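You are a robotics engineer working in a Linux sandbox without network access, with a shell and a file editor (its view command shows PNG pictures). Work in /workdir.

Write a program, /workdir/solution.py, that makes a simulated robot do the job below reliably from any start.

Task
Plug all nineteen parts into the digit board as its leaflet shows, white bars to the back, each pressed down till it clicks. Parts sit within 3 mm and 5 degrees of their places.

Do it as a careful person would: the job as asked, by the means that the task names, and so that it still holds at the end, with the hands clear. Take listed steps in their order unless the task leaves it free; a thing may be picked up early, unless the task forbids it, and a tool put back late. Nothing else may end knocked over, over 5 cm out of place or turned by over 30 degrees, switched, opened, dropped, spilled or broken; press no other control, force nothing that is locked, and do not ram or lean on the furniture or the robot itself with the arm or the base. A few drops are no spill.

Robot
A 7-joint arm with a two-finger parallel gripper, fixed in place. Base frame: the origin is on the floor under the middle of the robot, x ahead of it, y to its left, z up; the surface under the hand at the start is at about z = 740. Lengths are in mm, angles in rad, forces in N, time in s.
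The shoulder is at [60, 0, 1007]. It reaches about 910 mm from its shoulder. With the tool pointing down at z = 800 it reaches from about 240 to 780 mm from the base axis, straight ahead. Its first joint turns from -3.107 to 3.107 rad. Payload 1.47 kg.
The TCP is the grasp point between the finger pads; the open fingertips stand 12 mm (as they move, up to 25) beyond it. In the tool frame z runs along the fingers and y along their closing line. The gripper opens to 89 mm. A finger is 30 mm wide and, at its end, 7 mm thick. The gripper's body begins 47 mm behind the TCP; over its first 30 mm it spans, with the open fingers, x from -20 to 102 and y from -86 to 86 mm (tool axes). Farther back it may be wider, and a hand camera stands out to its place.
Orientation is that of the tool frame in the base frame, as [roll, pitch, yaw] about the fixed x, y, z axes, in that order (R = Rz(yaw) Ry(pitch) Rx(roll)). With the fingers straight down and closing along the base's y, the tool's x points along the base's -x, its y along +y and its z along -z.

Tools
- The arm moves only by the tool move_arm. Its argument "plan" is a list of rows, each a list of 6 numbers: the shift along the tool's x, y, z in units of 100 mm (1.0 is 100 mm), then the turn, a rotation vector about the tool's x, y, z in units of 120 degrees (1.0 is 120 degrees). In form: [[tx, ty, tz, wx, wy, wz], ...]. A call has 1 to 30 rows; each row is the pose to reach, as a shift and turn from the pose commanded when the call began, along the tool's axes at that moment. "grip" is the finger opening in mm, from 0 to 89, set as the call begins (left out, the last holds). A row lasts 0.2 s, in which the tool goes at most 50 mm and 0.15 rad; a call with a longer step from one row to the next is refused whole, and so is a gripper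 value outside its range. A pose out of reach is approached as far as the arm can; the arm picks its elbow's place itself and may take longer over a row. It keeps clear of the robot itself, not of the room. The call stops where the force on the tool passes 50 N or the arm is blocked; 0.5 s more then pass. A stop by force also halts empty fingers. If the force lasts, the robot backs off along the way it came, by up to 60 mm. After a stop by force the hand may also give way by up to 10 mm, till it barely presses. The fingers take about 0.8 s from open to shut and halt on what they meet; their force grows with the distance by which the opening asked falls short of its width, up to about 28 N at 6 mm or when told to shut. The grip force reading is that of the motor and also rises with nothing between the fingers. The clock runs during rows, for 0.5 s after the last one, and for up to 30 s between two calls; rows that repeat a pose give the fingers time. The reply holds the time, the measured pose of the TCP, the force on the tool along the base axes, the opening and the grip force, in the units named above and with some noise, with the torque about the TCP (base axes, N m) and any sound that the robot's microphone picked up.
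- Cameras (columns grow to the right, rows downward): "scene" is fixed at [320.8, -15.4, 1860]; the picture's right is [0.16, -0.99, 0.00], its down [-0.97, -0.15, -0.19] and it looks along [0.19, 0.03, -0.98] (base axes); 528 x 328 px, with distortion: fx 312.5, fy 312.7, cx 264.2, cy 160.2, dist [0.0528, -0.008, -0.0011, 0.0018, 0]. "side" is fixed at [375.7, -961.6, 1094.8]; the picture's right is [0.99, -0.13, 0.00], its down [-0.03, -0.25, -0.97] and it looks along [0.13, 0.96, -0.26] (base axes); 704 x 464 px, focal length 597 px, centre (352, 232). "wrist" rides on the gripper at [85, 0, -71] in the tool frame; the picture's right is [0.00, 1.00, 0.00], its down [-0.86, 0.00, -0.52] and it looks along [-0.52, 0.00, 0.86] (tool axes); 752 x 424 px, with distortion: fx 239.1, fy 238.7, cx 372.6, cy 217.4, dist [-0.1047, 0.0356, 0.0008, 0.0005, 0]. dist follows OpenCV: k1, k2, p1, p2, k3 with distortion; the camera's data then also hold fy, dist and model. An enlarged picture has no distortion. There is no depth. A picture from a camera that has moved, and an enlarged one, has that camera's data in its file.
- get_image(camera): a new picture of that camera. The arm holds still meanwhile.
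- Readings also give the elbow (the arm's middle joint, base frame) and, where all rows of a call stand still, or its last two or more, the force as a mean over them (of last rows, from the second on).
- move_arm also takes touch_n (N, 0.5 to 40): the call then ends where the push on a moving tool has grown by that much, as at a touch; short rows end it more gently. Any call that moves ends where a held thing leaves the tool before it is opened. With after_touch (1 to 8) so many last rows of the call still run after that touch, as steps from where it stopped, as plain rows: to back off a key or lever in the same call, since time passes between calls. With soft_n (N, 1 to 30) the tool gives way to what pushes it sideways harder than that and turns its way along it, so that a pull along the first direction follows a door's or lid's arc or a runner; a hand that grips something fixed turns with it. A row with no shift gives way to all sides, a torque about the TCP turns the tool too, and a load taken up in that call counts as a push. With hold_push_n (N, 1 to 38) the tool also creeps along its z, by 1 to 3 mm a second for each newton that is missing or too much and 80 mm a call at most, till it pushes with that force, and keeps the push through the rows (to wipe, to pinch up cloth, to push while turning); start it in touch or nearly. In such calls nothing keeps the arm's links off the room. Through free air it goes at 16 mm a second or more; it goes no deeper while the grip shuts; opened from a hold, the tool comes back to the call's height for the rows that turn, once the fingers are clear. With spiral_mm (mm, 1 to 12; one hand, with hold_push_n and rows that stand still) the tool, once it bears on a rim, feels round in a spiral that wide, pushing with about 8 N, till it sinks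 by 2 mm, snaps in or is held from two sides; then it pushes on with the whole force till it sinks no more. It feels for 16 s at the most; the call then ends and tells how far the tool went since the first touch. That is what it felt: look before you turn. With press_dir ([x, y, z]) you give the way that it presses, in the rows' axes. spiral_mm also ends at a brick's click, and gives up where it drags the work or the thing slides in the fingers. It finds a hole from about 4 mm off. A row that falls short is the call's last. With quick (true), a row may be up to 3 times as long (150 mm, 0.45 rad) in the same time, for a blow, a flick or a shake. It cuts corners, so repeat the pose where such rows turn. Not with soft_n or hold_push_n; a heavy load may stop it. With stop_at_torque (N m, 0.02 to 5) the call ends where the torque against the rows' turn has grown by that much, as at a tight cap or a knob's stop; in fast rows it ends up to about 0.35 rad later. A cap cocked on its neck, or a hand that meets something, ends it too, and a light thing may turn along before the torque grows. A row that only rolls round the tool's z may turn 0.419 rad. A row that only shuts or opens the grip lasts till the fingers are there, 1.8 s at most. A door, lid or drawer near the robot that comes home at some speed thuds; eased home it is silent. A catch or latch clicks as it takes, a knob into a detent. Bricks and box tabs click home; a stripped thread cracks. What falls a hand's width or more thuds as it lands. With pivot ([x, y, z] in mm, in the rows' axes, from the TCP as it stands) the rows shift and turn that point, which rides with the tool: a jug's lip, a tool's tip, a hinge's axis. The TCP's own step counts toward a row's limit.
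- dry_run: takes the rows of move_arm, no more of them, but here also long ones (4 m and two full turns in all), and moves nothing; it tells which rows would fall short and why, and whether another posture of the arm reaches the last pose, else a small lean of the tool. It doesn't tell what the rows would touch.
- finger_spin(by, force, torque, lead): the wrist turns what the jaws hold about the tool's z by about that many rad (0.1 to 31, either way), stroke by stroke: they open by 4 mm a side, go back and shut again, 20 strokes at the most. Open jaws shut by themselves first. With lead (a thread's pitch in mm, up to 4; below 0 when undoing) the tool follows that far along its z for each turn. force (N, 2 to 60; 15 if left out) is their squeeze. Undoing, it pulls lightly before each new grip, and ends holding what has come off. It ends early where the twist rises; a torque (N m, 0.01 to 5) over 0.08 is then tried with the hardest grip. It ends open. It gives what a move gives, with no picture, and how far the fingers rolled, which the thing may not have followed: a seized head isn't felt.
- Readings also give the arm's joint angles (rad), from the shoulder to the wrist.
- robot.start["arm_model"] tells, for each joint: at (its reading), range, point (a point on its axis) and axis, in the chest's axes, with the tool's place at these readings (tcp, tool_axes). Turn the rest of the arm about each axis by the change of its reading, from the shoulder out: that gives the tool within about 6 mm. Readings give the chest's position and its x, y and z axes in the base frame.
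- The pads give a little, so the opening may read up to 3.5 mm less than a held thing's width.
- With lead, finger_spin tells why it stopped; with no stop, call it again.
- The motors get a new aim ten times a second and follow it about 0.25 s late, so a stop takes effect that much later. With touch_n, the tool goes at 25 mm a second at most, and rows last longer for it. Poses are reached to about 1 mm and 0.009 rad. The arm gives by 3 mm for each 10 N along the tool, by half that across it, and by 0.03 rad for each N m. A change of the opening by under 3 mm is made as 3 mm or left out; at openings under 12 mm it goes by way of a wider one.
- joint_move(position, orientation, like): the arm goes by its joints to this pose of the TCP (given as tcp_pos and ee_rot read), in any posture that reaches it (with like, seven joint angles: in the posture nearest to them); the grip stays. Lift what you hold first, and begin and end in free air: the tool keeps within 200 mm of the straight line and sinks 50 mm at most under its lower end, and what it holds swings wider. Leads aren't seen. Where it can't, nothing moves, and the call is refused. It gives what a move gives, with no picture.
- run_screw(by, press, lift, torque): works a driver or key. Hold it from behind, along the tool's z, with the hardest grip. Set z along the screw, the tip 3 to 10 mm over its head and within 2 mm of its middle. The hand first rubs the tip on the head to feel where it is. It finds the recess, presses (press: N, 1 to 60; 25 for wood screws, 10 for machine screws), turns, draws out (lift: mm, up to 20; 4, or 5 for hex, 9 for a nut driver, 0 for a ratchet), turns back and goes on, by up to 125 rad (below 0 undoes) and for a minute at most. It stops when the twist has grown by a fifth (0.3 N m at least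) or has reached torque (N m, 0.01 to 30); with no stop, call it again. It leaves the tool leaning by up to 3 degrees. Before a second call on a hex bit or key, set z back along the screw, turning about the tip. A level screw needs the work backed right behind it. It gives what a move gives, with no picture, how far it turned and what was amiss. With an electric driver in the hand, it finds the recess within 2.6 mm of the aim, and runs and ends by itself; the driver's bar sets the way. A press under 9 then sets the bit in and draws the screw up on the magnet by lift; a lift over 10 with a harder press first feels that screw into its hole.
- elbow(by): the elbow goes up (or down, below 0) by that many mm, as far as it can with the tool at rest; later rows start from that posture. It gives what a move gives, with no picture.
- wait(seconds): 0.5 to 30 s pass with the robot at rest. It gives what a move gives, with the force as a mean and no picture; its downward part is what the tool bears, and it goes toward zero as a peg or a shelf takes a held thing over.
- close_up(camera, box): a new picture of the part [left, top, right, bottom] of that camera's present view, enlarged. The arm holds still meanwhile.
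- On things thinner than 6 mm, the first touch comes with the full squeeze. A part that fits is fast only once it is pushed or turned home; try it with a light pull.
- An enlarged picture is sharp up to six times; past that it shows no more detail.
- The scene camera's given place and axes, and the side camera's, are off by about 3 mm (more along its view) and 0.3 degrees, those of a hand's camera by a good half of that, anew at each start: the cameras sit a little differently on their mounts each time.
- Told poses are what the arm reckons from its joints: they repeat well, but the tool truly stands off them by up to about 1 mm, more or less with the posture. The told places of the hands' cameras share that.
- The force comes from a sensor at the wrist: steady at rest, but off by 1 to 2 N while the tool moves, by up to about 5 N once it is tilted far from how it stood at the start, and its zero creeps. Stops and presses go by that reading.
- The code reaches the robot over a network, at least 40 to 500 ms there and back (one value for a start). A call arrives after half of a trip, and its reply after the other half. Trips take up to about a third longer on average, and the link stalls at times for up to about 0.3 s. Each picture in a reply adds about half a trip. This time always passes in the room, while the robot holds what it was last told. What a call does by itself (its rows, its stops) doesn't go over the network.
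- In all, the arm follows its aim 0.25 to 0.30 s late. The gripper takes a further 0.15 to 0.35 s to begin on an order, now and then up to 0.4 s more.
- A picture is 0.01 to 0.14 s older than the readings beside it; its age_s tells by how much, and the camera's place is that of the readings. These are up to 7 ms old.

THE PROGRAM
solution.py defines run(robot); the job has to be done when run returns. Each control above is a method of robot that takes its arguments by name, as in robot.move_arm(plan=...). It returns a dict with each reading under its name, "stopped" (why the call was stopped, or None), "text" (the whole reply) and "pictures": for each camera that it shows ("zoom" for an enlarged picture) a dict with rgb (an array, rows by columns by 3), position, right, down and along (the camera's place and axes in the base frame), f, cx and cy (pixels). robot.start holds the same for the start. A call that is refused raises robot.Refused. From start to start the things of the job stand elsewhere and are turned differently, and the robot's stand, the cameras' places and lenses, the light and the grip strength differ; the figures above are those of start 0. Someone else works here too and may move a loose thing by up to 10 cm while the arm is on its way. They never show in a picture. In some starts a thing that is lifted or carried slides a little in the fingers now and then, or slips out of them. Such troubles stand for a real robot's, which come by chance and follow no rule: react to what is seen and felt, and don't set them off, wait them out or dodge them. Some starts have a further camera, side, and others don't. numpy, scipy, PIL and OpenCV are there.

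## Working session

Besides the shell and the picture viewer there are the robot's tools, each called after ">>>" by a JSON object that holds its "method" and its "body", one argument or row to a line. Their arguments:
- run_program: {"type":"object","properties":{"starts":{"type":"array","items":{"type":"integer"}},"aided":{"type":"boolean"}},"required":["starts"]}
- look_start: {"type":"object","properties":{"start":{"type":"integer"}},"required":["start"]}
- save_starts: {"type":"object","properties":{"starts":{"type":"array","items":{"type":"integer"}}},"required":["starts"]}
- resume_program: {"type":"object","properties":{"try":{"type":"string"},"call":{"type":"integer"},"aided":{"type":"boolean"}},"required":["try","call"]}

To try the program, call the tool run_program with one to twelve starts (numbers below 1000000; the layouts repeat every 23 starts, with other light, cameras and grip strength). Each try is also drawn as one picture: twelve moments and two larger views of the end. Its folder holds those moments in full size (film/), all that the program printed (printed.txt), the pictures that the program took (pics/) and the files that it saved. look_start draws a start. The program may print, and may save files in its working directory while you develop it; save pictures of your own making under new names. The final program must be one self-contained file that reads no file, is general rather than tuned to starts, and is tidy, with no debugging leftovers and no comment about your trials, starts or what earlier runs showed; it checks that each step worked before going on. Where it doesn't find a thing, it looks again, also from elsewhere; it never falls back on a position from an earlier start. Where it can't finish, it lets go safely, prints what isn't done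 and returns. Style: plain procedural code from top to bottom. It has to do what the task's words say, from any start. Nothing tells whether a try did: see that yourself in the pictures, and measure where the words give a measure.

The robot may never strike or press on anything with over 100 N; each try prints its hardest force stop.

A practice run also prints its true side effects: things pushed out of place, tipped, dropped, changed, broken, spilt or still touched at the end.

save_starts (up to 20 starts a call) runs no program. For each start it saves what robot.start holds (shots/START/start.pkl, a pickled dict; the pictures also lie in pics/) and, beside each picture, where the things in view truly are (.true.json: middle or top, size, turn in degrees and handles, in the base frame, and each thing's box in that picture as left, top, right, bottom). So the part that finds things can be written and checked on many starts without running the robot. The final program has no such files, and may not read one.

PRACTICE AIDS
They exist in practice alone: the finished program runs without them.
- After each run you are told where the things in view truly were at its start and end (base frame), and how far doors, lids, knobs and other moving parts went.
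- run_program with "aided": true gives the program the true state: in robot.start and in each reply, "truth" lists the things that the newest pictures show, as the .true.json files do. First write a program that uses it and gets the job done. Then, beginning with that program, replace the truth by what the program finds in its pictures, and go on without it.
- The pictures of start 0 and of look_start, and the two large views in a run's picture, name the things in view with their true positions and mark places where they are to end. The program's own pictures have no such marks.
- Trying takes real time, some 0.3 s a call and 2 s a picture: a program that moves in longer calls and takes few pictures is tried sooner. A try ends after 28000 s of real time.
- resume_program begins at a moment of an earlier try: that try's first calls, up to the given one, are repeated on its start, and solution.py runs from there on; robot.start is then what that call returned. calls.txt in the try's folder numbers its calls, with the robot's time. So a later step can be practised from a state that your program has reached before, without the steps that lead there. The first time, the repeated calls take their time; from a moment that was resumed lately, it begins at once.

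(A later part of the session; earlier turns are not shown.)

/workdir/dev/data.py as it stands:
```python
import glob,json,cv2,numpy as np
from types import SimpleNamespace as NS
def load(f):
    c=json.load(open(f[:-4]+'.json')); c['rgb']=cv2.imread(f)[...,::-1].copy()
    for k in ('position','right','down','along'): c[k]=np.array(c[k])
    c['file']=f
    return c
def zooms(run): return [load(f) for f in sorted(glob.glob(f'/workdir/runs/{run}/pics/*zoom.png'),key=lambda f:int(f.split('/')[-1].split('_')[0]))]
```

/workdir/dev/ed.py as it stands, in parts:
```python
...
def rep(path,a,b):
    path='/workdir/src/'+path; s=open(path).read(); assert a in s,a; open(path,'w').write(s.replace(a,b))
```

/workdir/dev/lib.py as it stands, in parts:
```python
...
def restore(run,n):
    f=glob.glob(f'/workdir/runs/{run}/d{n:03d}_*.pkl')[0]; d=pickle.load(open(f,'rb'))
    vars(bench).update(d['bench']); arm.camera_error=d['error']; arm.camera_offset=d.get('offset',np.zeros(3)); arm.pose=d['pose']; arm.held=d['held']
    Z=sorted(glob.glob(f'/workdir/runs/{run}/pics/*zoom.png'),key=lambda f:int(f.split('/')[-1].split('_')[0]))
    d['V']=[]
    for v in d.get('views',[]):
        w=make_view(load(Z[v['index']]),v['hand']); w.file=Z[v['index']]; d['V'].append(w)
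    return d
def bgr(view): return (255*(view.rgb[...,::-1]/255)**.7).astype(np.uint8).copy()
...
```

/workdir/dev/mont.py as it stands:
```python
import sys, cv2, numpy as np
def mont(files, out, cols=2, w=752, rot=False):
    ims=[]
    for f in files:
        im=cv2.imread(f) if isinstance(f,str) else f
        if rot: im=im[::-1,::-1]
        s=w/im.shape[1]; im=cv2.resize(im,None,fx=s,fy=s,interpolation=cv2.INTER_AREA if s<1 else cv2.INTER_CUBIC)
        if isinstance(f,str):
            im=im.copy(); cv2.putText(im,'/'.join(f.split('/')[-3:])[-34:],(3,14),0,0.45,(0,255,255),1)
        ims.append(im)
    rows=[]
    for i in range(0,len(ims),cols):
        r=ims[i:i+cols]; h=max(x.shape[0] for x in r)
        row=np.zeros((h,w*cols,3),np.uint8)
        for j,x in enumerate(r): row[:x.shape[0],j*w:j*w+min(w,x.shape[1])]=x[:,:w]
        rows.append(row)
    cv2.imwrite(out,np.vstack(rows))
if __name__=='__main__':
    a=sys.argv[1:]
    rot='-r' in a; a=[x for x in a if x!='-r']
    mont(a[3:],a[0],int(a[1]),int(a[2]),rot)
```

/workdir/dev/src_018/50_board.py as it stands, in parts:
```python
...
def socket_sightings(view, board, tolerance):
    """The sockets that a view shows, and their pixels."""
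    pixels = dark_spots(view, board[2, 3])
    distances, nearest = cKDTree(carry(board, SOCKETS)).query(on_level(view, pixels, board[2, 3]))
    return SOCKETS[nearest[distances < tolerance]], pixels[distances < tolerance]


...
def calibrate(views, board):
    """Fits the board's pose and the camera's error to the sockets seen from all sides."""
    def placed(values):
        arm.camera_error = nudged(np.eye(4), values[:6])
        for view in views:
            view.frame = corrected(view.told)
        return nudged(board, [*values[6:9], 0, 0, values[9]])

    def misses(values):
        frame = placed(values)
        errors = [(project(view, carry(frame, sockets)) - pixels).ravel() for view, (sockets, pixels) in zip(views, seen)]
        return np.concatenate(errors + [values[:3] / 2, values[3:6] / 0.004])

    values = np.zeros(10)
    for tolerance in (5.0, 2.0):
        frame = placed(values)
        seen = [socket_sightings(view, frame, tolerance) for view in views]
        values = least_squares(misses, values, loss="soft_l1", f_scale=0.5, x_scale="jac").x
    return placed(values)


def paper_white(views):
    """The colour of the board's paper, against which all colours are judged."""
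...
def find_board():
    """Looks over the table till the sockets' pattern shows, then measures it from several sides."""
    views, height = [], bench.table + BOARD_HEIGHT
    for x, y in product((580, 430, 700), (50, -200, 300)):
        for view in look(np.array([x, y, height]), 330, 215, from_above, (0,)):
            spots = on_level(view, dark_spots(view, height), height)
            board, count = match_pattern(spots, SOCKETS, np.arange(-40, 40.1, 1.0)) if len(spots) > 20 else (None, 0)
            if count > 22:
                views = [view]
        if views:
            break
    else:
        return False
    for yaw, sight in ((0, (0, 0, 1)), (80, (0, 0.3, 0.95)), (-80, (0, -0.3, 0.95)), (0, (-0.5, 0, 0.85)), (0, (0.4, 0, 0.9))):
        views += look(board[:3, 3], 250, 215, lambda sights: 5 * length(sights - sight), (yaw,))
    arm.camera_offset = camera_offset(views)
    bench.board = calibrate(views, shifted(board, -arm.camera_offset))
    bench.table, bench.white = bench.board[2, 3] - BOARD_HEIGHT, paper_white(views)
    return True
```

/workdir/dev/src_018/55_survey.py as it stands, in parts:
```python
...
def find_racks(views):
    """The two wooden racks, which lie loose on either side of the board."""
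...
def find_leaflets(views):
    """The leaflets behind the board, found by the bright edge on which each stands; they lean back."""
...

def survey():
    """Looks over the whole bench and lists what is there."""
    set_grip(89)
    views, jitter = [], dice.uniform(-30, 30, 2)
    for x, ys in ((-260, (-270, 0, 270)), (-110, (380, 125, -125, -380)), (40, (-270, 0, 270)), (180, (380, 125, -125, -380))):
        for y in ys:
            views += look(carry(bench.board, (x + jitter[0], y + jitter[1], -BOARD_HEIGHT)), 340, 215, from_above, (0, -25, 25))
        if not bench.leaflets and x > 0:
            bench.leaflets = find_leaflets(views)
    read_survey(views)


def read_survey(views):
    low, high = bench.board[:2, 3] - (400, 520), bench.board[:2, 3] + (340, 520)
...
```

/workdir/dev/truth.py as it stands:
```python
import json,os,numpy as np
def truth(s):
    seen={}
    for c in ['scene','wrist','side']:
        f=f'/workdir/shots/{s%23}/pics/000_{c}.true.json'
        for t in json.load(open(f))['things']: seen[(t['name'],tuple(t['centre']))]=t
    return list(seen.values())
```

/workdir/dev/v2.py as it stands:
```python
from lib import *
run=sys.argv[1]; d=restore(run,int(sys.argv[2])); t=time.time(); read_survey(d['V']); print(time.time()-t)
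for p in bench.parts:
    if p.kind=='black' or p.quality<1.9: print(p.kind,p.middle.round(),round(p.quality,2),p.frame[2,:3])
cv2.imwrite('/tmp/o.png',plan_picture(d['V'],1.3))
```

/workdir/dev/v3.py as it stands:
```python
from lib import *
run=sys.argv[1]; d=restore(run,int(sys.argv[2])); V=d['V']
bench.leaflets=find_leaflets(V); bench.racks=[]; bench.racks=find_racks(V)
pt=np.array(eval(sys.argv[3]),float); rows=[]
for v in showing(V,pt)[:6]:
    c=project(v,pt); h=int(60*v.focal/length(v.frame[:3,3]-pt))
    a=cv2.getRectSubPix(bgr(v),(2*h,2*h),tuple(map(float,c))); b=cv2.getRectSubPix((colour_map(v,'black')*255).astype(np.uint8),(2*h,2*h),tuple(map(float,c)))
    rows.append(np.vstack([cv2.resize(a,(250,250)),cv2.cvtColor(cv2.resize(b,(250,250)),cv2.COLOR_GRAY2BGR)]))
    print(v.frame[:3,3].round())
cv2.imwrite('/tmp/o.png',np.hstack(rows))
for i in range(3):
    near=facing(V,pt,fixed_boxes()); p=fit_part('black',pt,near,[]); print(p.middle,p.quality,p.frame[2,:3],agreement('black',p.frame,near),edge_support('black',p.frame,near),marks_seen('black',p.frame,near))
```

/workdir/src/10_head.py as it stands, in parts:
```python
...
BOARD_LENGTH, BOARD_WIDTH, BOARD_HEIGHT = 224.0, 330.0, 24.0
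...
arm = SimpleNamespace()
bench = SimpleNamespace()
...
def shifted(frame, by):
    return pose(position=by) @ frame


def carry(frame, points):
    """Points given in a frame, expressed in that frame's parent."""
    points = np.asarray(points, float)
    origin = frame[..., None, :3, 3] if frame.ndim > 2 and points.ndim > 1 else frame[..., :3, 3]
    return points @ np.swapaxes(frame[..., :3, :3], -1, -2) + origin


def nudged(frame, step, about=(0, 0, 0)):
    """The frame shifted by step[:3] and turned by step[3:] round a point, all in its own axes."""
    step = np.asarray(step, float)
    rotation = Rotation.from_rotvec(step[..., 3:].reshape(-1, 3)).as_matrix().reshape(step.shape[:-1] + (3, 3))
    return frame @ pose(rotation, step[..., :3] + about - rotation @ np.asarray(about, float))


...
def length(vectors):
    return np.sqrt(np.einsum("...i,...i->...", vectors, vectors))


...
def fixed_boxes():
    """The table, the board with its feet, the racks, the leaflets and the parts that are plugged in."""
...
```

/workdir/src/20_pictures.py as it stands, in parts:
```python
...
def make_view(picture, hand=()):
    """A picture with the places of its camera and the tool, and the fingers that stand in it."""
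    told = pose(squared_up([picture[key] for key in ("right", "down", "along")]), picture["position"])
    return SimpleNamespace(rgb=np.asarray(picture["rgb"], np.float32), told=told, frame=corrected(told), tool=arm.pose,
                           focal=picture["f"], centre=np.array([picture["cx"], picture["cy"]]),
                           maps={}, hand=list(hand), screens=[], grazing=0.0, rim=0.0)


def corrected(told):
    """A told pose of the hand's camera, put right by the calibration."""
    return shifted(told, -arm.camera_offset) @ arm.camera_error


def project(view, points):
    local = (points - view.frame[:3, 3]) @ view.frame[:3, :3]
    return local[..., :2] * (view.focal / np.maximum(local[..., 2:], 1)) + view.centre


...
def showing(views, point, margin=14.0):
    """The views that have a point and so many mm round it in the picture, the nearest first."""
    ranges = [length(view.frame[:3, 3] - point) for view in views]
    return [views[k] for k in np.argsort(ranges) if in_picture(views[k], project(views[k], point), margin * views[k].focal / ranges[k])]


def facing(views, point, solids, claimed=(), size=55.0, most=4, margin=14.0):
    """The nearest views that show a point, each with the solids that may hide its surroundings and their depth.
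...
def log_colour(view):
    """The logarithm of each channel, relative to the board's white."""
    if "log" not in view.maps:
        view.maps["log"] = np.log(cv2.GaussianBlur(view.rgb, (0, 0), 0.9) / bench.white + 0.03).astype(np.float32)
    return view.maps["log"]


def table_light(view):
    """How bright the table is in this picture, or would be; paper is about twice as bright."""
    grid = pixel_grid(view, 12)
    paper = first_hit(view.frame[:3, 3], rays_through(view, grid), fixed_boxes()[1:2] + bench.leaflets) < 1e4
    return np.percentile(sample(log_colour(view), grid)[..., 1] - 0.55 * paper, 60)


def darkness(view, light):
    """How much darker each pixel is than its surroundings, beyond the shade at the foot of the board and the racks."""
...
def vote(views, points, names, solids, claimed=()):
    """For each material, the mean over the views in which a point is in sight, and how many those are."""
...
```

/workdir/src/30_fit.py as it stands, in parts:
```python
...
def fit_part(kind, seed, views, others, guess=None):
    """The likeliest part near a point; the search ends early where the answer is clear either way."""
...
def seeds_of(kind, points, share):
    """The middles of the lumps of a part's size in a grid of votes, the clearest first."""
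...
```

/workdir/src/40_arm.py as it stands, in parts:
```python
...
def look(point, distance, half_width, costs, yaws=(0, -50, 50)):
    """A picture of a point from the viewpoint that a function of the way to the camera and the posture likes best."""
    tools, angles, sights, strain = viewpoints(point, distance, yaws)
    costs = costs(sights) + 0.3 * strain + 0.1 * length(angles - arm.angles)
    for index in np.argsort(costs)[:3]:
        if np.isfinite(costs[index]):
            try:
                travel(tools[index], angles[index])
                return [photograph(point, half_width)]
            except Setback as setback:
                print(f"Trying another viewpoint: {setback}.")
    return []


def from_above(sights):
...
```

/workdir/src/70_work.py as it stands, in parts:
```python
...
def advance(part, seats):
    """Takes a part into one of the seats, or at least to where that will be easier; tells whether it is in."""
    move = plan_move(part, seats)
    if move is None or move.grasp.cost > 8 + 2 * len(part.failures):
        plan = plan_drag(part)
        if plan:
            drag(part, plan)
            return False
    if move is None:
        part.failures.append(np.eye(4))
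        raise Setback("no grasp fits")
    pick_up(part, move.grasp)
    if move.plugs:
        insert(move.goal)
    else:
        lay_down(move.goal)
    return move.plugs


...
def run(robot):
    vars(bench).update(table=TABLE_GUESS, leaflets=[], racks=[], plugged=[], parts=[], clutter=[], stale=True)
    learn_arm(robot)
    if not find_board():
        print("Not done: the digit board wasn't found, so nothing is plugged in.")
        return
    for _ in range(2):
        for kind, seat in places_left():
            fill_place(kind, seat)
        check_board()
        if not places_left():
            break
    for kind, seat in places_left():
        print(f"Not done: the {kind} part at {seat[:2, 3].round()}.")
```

View /tmp/o.png

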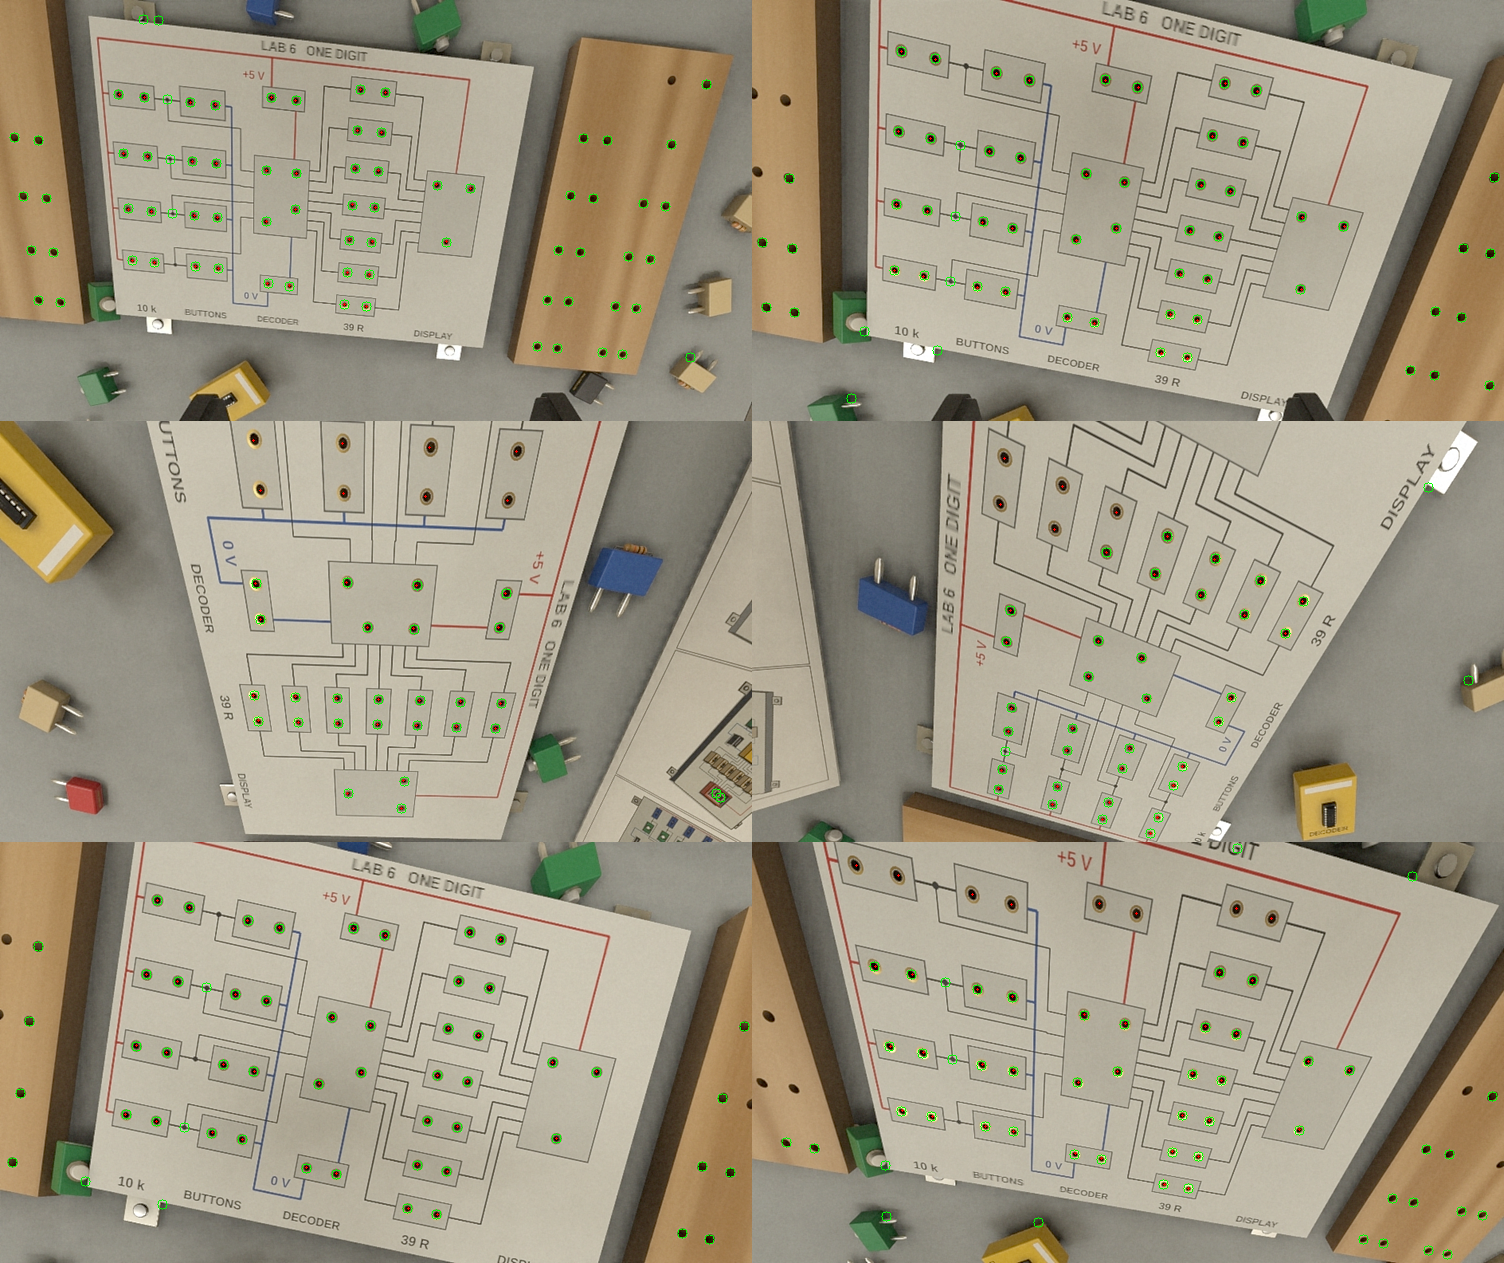

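```bash
cd /workdir/dev; export OMP_NUM_THREADS=1; cat > k2.py <<'EOF'
from lib import *
RUNS=sorted(glob.glob('/workdir/runs/019_*')+glob.glob('/workdir/runs/02[012]_*'),key=lambda r:int(r.split('start')[1])%23)
def cal(views,board,seen,wr,wt,per):
    def placed(values):
        arm.camera_error = nudged(np.eye(4), values[:6])
        for view in views: view.frame = corrected(view.told)
        return nudged(board, [*values[6:9], 0, 0, values[9]])
    def misses(values):
        frame = placed(values)
        errors = [(project(view, carry(frame, sockets)) - pixels).ravel() for view, (sockets, pixels) in zip(views, seen)]
        return np.concatenate(errors + [np.repeat(values[:3] / 2,wt), np.repeat(values[3:6] / 0.004,wr)])
    v=least_squares(misses, np.zeros(10), loss="soft_l1", f_scale=0.5, x_scale="jac").x
    return placed(v),v
R=[]
for r in RUNS:
    run=r.split('/')[-1]; d=restore(run,1); first=d['views'][0]['index']
    Z=sorted(glob.glob(f'{r}/pics/*zoom.png'),key=lambda f:int(f.split('/')[-1].split('_')[0]))
    V=[make_view(load(z)) for z in Z[first-6:first]]; A=V+d['V']; B=bench.board.copy()
    seen=[socket_sightings(v,B,3) for v in A]; k=[i for i,s in enumerate(seen) if len(s[0])>5]
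    row=[]
    for idx,wr,wt in ((range(6),1,1),(range(6),10,10),(k,1,1),(k,10,10)):
        b,v=cal([A[i] for i in idx],B,[seen[i] for i in idx],wr,wt,0)
        row.append([b[0,3]-590,(b[1,3]-10+25)%50-25,b[2,3]-764,np.degrees(b[1,0])])
    R.append(row); print(run,len(k),*np.array(row),flush=True)
print(np.sqrt((np.array(R)**2).mean(0)))
EOF
python3 k2.py
```

```text
019_start0 12 [-0.64  0.1  -0.35 -0.16] [-0.64  0.11 -0.43 -0.12] [-0.63  0.12 -0.32 -0.02] [-0.64  0.12 -0.38 -0.03]
020_start24 13 [ 0.06  0.96  0.13 -0.08] [0.04 0.99 0.28 0.03] [0.03 0.98 0.24 0.05] [0.02 0.98 0.28 0.06]
020_start25 14 [-0.6   0.32 -0.45  0.07] [-0.57  0.32 -0.67  0.11] [-0.6   0.33 -0.33  0.02] [-0.59  0.33 -0.49  0.02]
020_start26 12 [-1.18 -0.42 -0.5  -0.18] [-1.18 -0.42 -0.54 -0.19] [-1.13 -0.42 -0.43 -0.1 ] [-1.13 -0.43 -0.42 -0.11]
020_start27 14 [ 0.54  0.39 -0.28  0.1 ] [ 0.54  0.38 -0.2   0.11] [ 0.57  0.4  -0.42  0.02] [ 0.57  0.39 -0.37  0.02]
019_start5 11 [-0.78  0.07 -1.13 -0.13] [-0.78  0.07 -1.22 -0.13] [-0.77  0.08 -1.19 -0.08] [-0.77  0.08 -1.23 -0.09]
019_start6 9 [-0.88 -0.28 -0.42  0.76] [-0.86 -0.3  -0.89  0.32] [-0.88 -0.26 -0.83  0.  ] [-0.87 -0.24 -0.94  0.03]
019_start7 15 [-0.25  0.4   0.31 -0.01] [-0.23  0.42  0.32  0.05] [-0.25  0.38  0.33 -0.01] [-0.24  0.4   0.32 -0.01]
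020_start31 12 [ 0.58 -0.65 -0.37 -0.35] [ 0.61 -0.65 -0.45 -0.28] [ 0.63 -0.63 -0.26 -0.08] [ 0.64 -0.63 -0.34 -0.08]
020_start32 15 [-0.47  0.34  0.06  0.12] [-0.49  0.35  0.26  0.2 ] [-0.49  0.37  0.    0.06] [-0.5   0.37  0.13  0.06]
021_start33 12 [ 0.97 -0.5   0.64  0.01] [ 0.96 -0.51  0.78 -0.02] [ 0.95 -0.5   0.67 -0.01] [ 0.94 -0.51  0.81 -0.01]
021_start34 14 [ 1.49 -0.2   1.01 -0.07] [ 1.5  -0.17  0.92 -0.01] [ 1.41 -0.19  1.08 -0.03] [ 1.43 -0.18  0.94 -0.03]
021_start35 13 [0.36 0.45 0.15 0.21] [0.36 0.45 0.32 0.27] [0.33 0.44 0.12 0.  ] [0.33 0.45 0.25 0.01]
021_start36 14 [ 0.2   0.04 -0.64 -0.28] [ 0.22  0.05 -0.68 -0.08] [ 0.25  0.08 -0.57  0.03] [ 0.26  0.07 -0.6   0.02]
021_start37 14 [-0.02 -1.33  0.76  0.06] [-0.01 -1.36  0.8  -0.06] [-0.09 -1.28  0.85 -0.07] [-0.07 -1.29  0.77 -0.07]
021_start38 13 [-0.74 -0.22 -0.77 -0.21] [-0.74 -0.2  -0.74 -0.11] [-0.74 -0.19 -0.78 -0.03] [-0.74 -0.19 -0.76 -0.03]
022_start39 13 [-0.38 -0.15  0.26 -0.06] [-0.38 -0.13  0.36 -0.05] [-0.36 -0.13  0.17 -0.  ] [-0.37 -0.13  0.28 -0.01]
022_start40 14 [0.13 0.07 1.13 0.14] [0.13 0.05 1.29 0.17] [0.08 0.11 1.2  0.15] [0.07 0.09 1.33 0.15]
022_start41 13 [-0.06  0.13  0.18 -0.19] [-0.05  0.15  0.23 -0.14] [-0.07  0.12  0.38  0.04] [-0.06  0.11  0.37  0.03]
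022_start42 14 [-0.32  0.04  0.52  0.11] [-0.31  0.07  0.55  0.17] [-0.35  0.02  0.48  0.04] [-0.35  0.03  0.49  0.04]
022_start43 12 [-0.03 -0.39 -0.9   0.08] [-0.03 -0.39 -0.98 -0.05] [-0.01 -0.42 -0.85  0.01] [ 0.   -0.42 -0.9   0.01]
022_start44 15 [0.44 0.29 0.72 0.18] [0.43 0.27 0.71 0.04] [ 0.42  0.31  0.64 -0.01] [ 0.41  0.29  0.7  -0.01]
019_start22 14 [ 0.66 -0.25  1.16  0.02] [ 0.65 -0.26  1.26 -0.02] [ 0.65 -0.25  1.08  0.01] [ 0.64 -0.26  1.16  0.01]
[[0.63 0.46 0.65 0.22]
 [0.63 0.47 0.72 0.15]
 [0.62 0.45 0.67 0.05]
 [0.62 0.45 0.71 0.05]]
```

```bash
cd /workdir/dev; export OMP_NUM_THREADS=1; python3 - <<'EOF'
from ed import *
rep('50_board.py','''    """Looks over the table till the sockets' pattern shows, then measures it from several sides."""''','''    """Looks over the table till the sockets' pattern shows, then measures it from several sides; gives those views."""''')
rep('50_board.py',"""    else:
        return False
""","""    else:
        return []
""")
rep('50_board.py',"""    bench.board = calibrate(views, shifted(board, -arm.camera_offset))
    bench.table, bench.white = bench.board[2, 3] - BOARD_HEIGHT, paper_white(views)
    return True
""","""    calibrate(views, shifted(board, -arm.camera_offset))
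    bench.white = paper_white(views)
    return views
""")
rep('50_board.py',"""    return placed(values)
""","""    bench.board = placed(values)
    bench.table = bench.board[2, 3] - BOARD_HEIGHT
""")
rep('55_survey.py','''def survey():
    """Looks over the whole bench and lists what is there."""''','''def survey(board_views=()):
    """Looks over the whole bench and lists what is there; with earlier views of the bare board, it calibrates anew."""''')
rep('55_survey.py',"""    read_survey(views)


def read_survey""","""    if board_views:
        calibrate(board_views + views, bench.board)
    read_survey(views)


def read_survey""")
rep('70_work.py',"""    if not find_board():
        print("Not done: the digit board wasn't found, so nothing is plugged in.")
        return
""","""    views = find_board()
    if not views:
        print("Not done: the digit board wasn't found, so nothing is plugged in.")
        return
    survey(views)
""")
EOF
python3 v2.py 020_start27 1; cp /tmp/o.png /tmp/a.png; python3 v2.py 020_start26 1
```

```text
34.37653684616089
beige [532. 392. 766.] 1.86 [ 0.02 -0.24  0.97]
black [549. 390. 755.] 1.33 [ 0.62  0.78 -0.06]
black [707. 249. 750.] 1.3 [0.22 0.16 0.96]
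black [707. 113. 749.] 1.21 [-0.19 -0.02  0.98]
black [ 580. -126.  752.] 1.15 [ 0.87 -0.23  0.43]
black [707. 137. 748.] 1.04 [-0.22  0.1   0.97]
34.16404676437378
black [ 409. -292.  744.] 2.01 [-1.    0.05 -0.01]
black [735. 161. 761.] 1.31 [-0.15  0.01  0.99]
black [ 469. -486.  745.] 1.16 [ 1.  0. -0.]
black [706. -82. 748.] 1.15 [ 0.2  -0.01  0.98]
```

View /tmp/a.png

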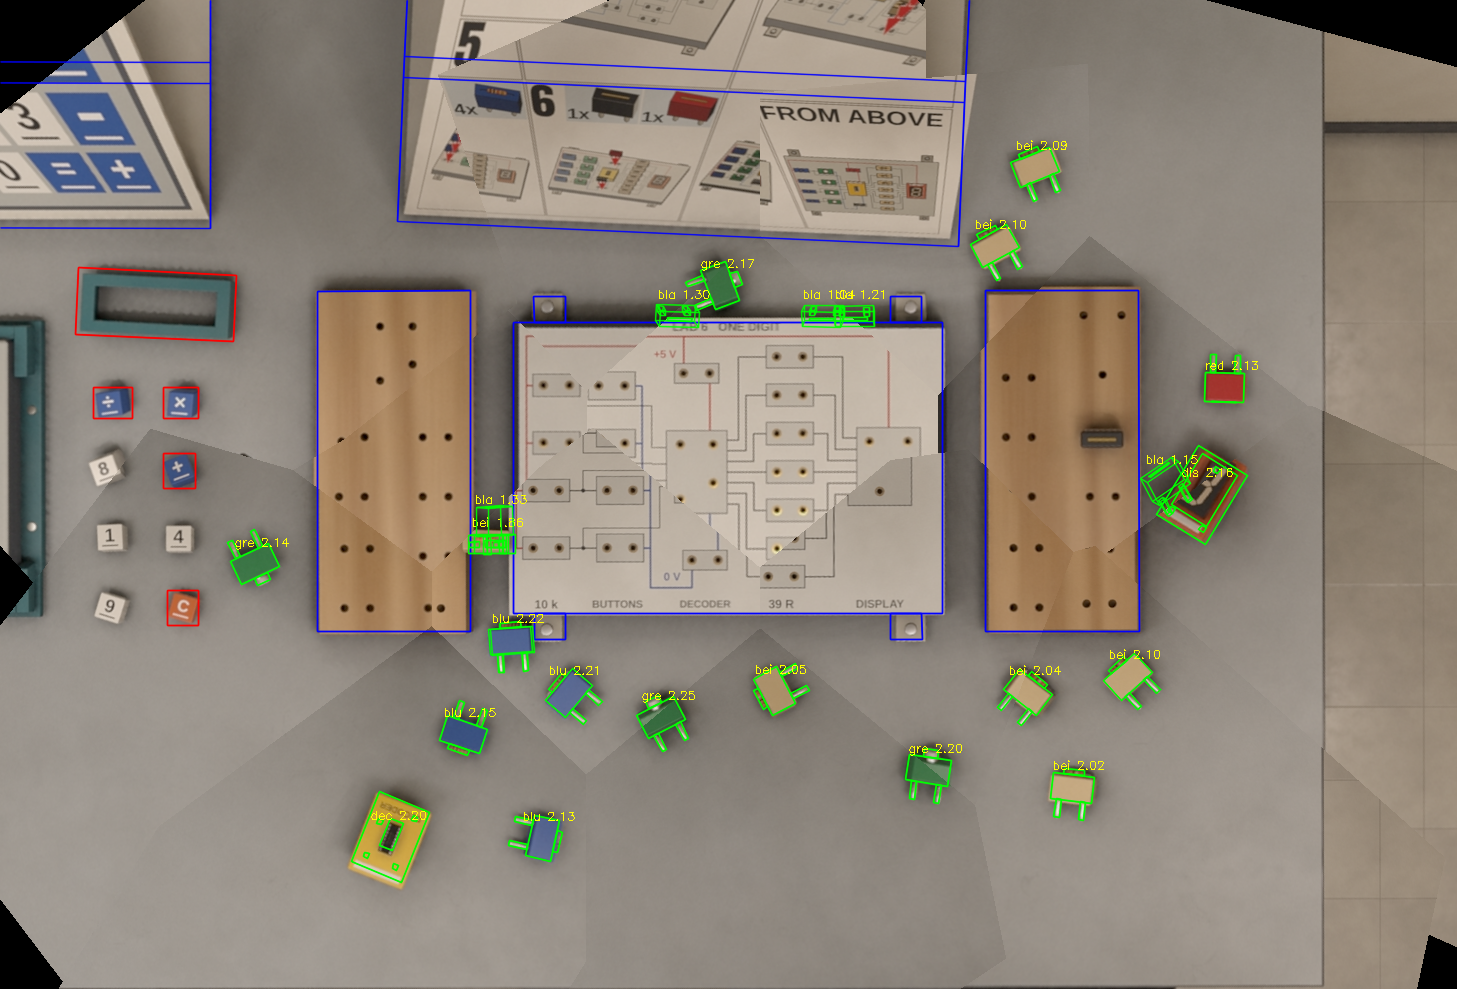

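View /tmp/o.png

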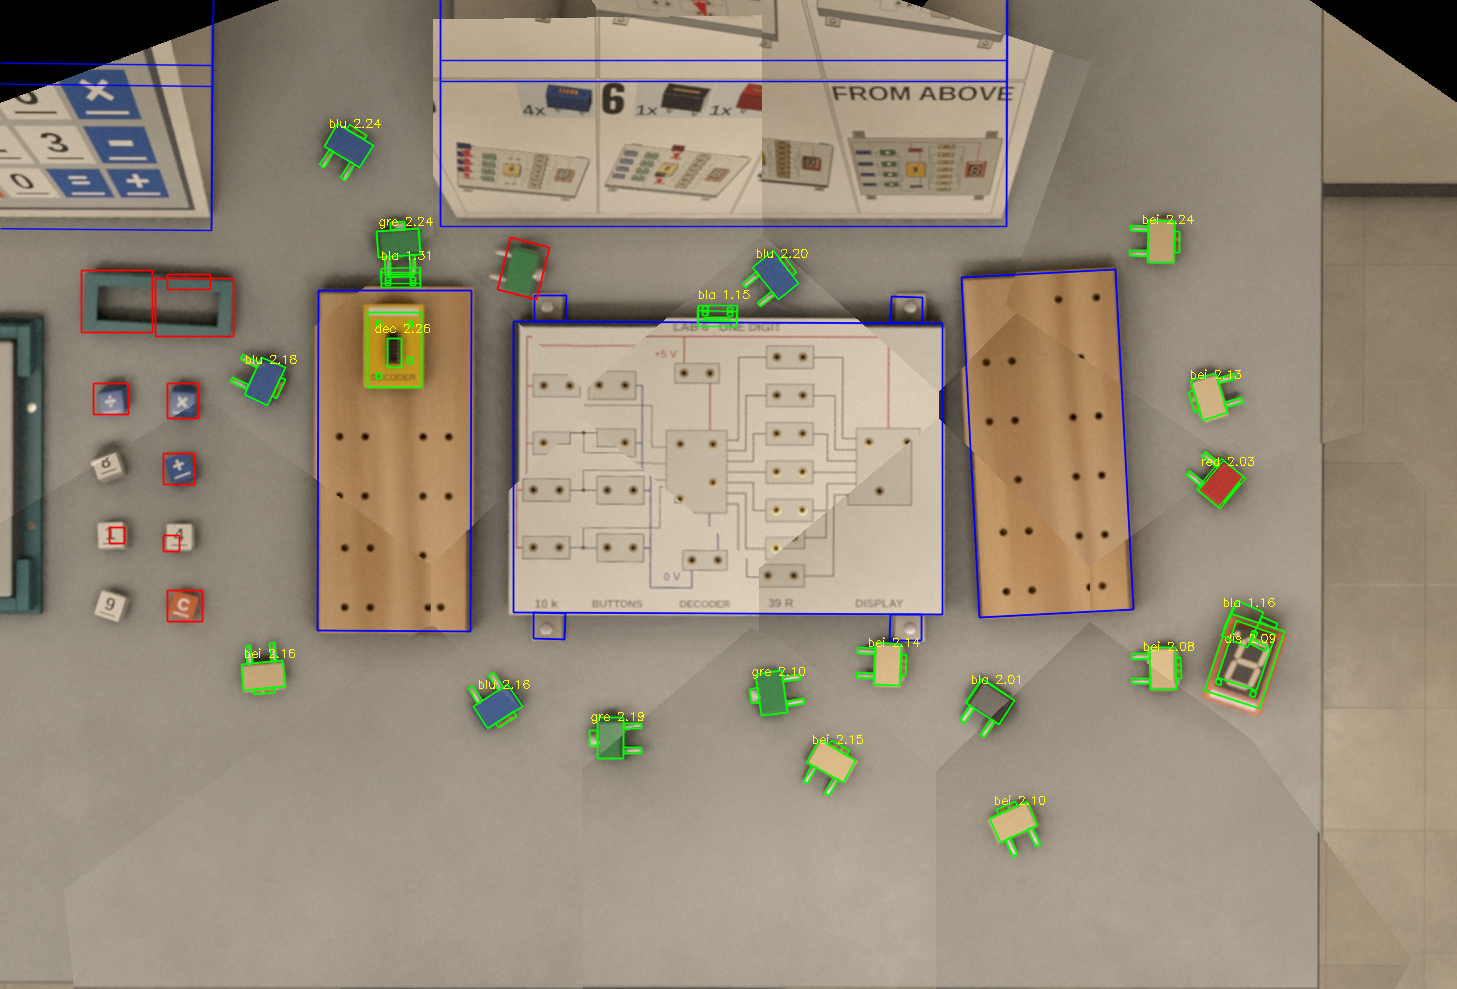

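```bash
cd /workdir/dev; export OMP_NUM_THREADS=1; python3 v3.py 020_start27 1 "(612,-77,772)"; python3 - <<'EOF'
from lib import *
d=restore('020_start26',1); V=d['V']; bench.leaflets=find_leaflets(V); bench.racks=[]; bench.racks=find_racks(V)
pt=np.array([742,69,749.])
print([v.frame[:3,3].round() for v in showing(V,pt)])
near=facing(V,pt,fixed_boxes()); p=fit_part('green',pt,near,[]); print(p.middle,p.quality)
low,high=bench.board[:2,3]-(400,520),bench.board[:2,3]+(340,520)
axes = np.arange(low[0], high[0], 4.0), np.arange(low[1], high[1], 4.0), bench.table + np.array([7, 14, 22, 31, 42, 54])
points = np.stack(np.meshgrid(*axes, indexing="ij"), -1)
sh,c=vote(V,points,['green'],fixed_boxes()[1:],[])
print(seeds_of('green',points,sh[0]*(c>1)))
i,j=np.argmin(abs(axes[0]-742)),np.argmin(abs(axes[1]-69)); print(sh[0][i,j],c[i,j])
EOF
```

```text
[ 643.  -85. 1077.]
[ 493. -194. 1077.]
[ 642.  185. 1076.]
[616.04 -76.68 751.46] 0.26484848927699167 [ 0.28 -0.01  0.96] (np.float64(0.48973785837400846), np.float64(0.44972504427035653)) 0.4146447120534289 0.0
[614.74 -81.38 765.1 ] 0.4509386434726973 [-0.08  1.    0.05] (np.float64(0.5034984889455789), np.float64(0.5855147689580917)) 0.8009746218511481 -0.5374198201507705
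[614.74 -81.39 765.15] 0.45963116985735863 [-0.08  1.    0.05] (np.float64(0.5034835981536201), np.float64(0.5860555619001389)) 0.8079312324214292 -0.5360541290709279
[array([ 782.,    9., 1080.]), array([ 642.,  155., 1080.]), array([ 782.,  265., 1081.]), array([ 641., -115., 1079.]), array([ 782., -242., 1080.])]
[741.19  67.3  748.5 ] 2.1409883737491278
[[ 760.82  169.58  746.5 ]
 [ 760.82  173.58  746.5 ]
 [ 764.82  157.58  746.5 ]
 [ 764.82  161.58  746.5 ]
 [ 760.82  165.58  746.5 ]
 [ 764.82  173.58  746.5 ]
 [ 764.82  169.58  746.5 ]
 [ 764.82  165.58  746.5 ]
 [ 392.82    1.58  746.5 ]
 [ 380.82    1.58  753.5 ]
 [ 376.82    1.58  753.5 ]
 [ 424.82 -118.42  753.5 ]
 [ 408.82 -122.42  753.5 ]
 [ 424.82 -122.42  753.5 ]
 [ 420.82 -122.42  753.5 ]
 [ 416.82 -122.42  753.5 ]]
[1.  1.  1.  0.6 0.4 0.4] [5. 5. 5. 5. 5. 5.]
```

View /tmp/o.png

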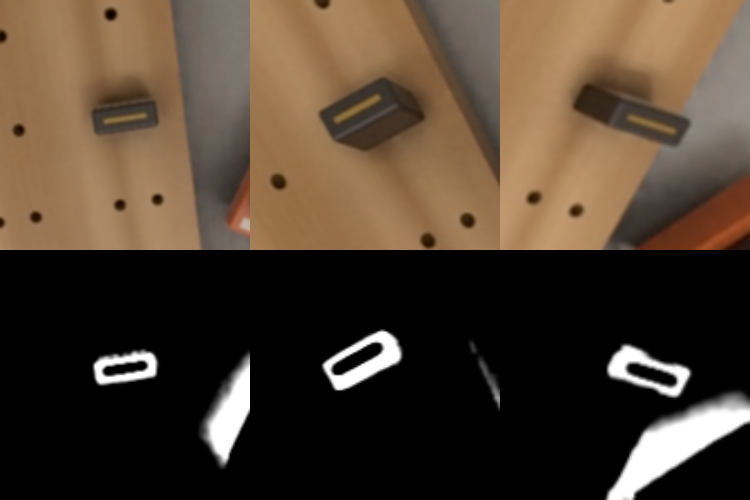

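```bash
cd /workdir/dev; export OMP_NUM_THREADS=1; cat > v4.py <<'EOF'
from lib import *
rows=[]
for run,pt in (('020_start27',(614,-77,772)),('019_start7',(567,-271,760))):
    d=restore(run,1); V=d['V']
    bench.leaflets=find_leaflets(V); bench.racks=[]; bench.racks=find_racks(V)
    pt=np.array(pt,float)
    for v in showing(V,pt)[:3]:
        c=project(v,pt); h=int(45*v.focal/length(v.frame[:3,3]-pt))
        r,g,b=cv2.split(log_colour(v)); red,warm,light=r-g,g-b,np.maximum(np.maximum(r,g),b)-table_light(v)
        cr=lambda a:cv2.resize(cv2.getRectSubPix(a,(2*h,2*h),tuple(map(float,c))),(250,250),interpolation=cv2.INTER_NEAREST)
        L,R,W,D=cr(light),cr(red),cr(warm),cr(darkness(v,light)); im=cv2.resize(cr(bgr(v)),(500,500))
        for y in range(60,200,16):
            for x in range(50,220,21):
                cv2.putText(im,f'{L[y,x]*10:.0f}',(2*x-8,2*y-3),0,.33,(255,255,255)); cv2.putText(im,f'{R[y,x]*10:.0f},{W[y,x]*10:.0f}',(2*x-8,2*y+9),0,.33,(0,255,255))
        rows.append(im)
cv2.imwrite('/tmp/o.png',np.vstack([np.hstack(rows[:3]),np.hstack(rows[3:])]))
EOF
python3 v4.py
```

```text
Traceback (most recent call last):
  File "/workdir/dev/v4.py", line 11, in <module>
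    L,R,W,D=cr(light),cr(red),cr(warm),cr(darkness(v,light)); im=cv2.resize(cr(bgr(v)),(500,500))
            ~~^^^^^^^
  File "/workdir/dev/v4.py", line 10, in <lambda>
    cr=lambda a:cv2.resize(cv2.getRectSubPix(a,(2*h,2*h),tuple(map(float,c))),(250,250),interpolation=cv2.INTER_NEAREST)
                           ~~~~~~~~~~~~~~~~~^^^^^^^^^^^^^^^^^^^^^^^^^^^^^^^^^
cv2.error: OpenCV(4.12.0) /io/opencv/modules/imgproc/src/samplers.cpp:420: error: (-210:Unsupported format or combination of formats) Unsupported combination of input and output formats in function 'getRectSubPix'
```

View /tmp/o.png

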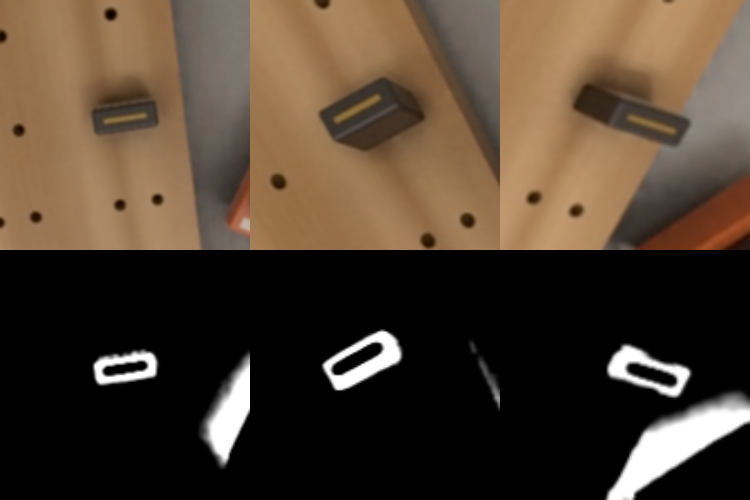

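```bash
cd /workdir/dev; export OMP_NUM_THREADS=1; sed -i 's/cv2.getRectSubPix(a,(2\*h/cv2.getRectSubPix(a if a.ndim>2 else a.astype(np.float32),(2*h/' v4.py; python3 v4.py
```

```text
(no output)
```

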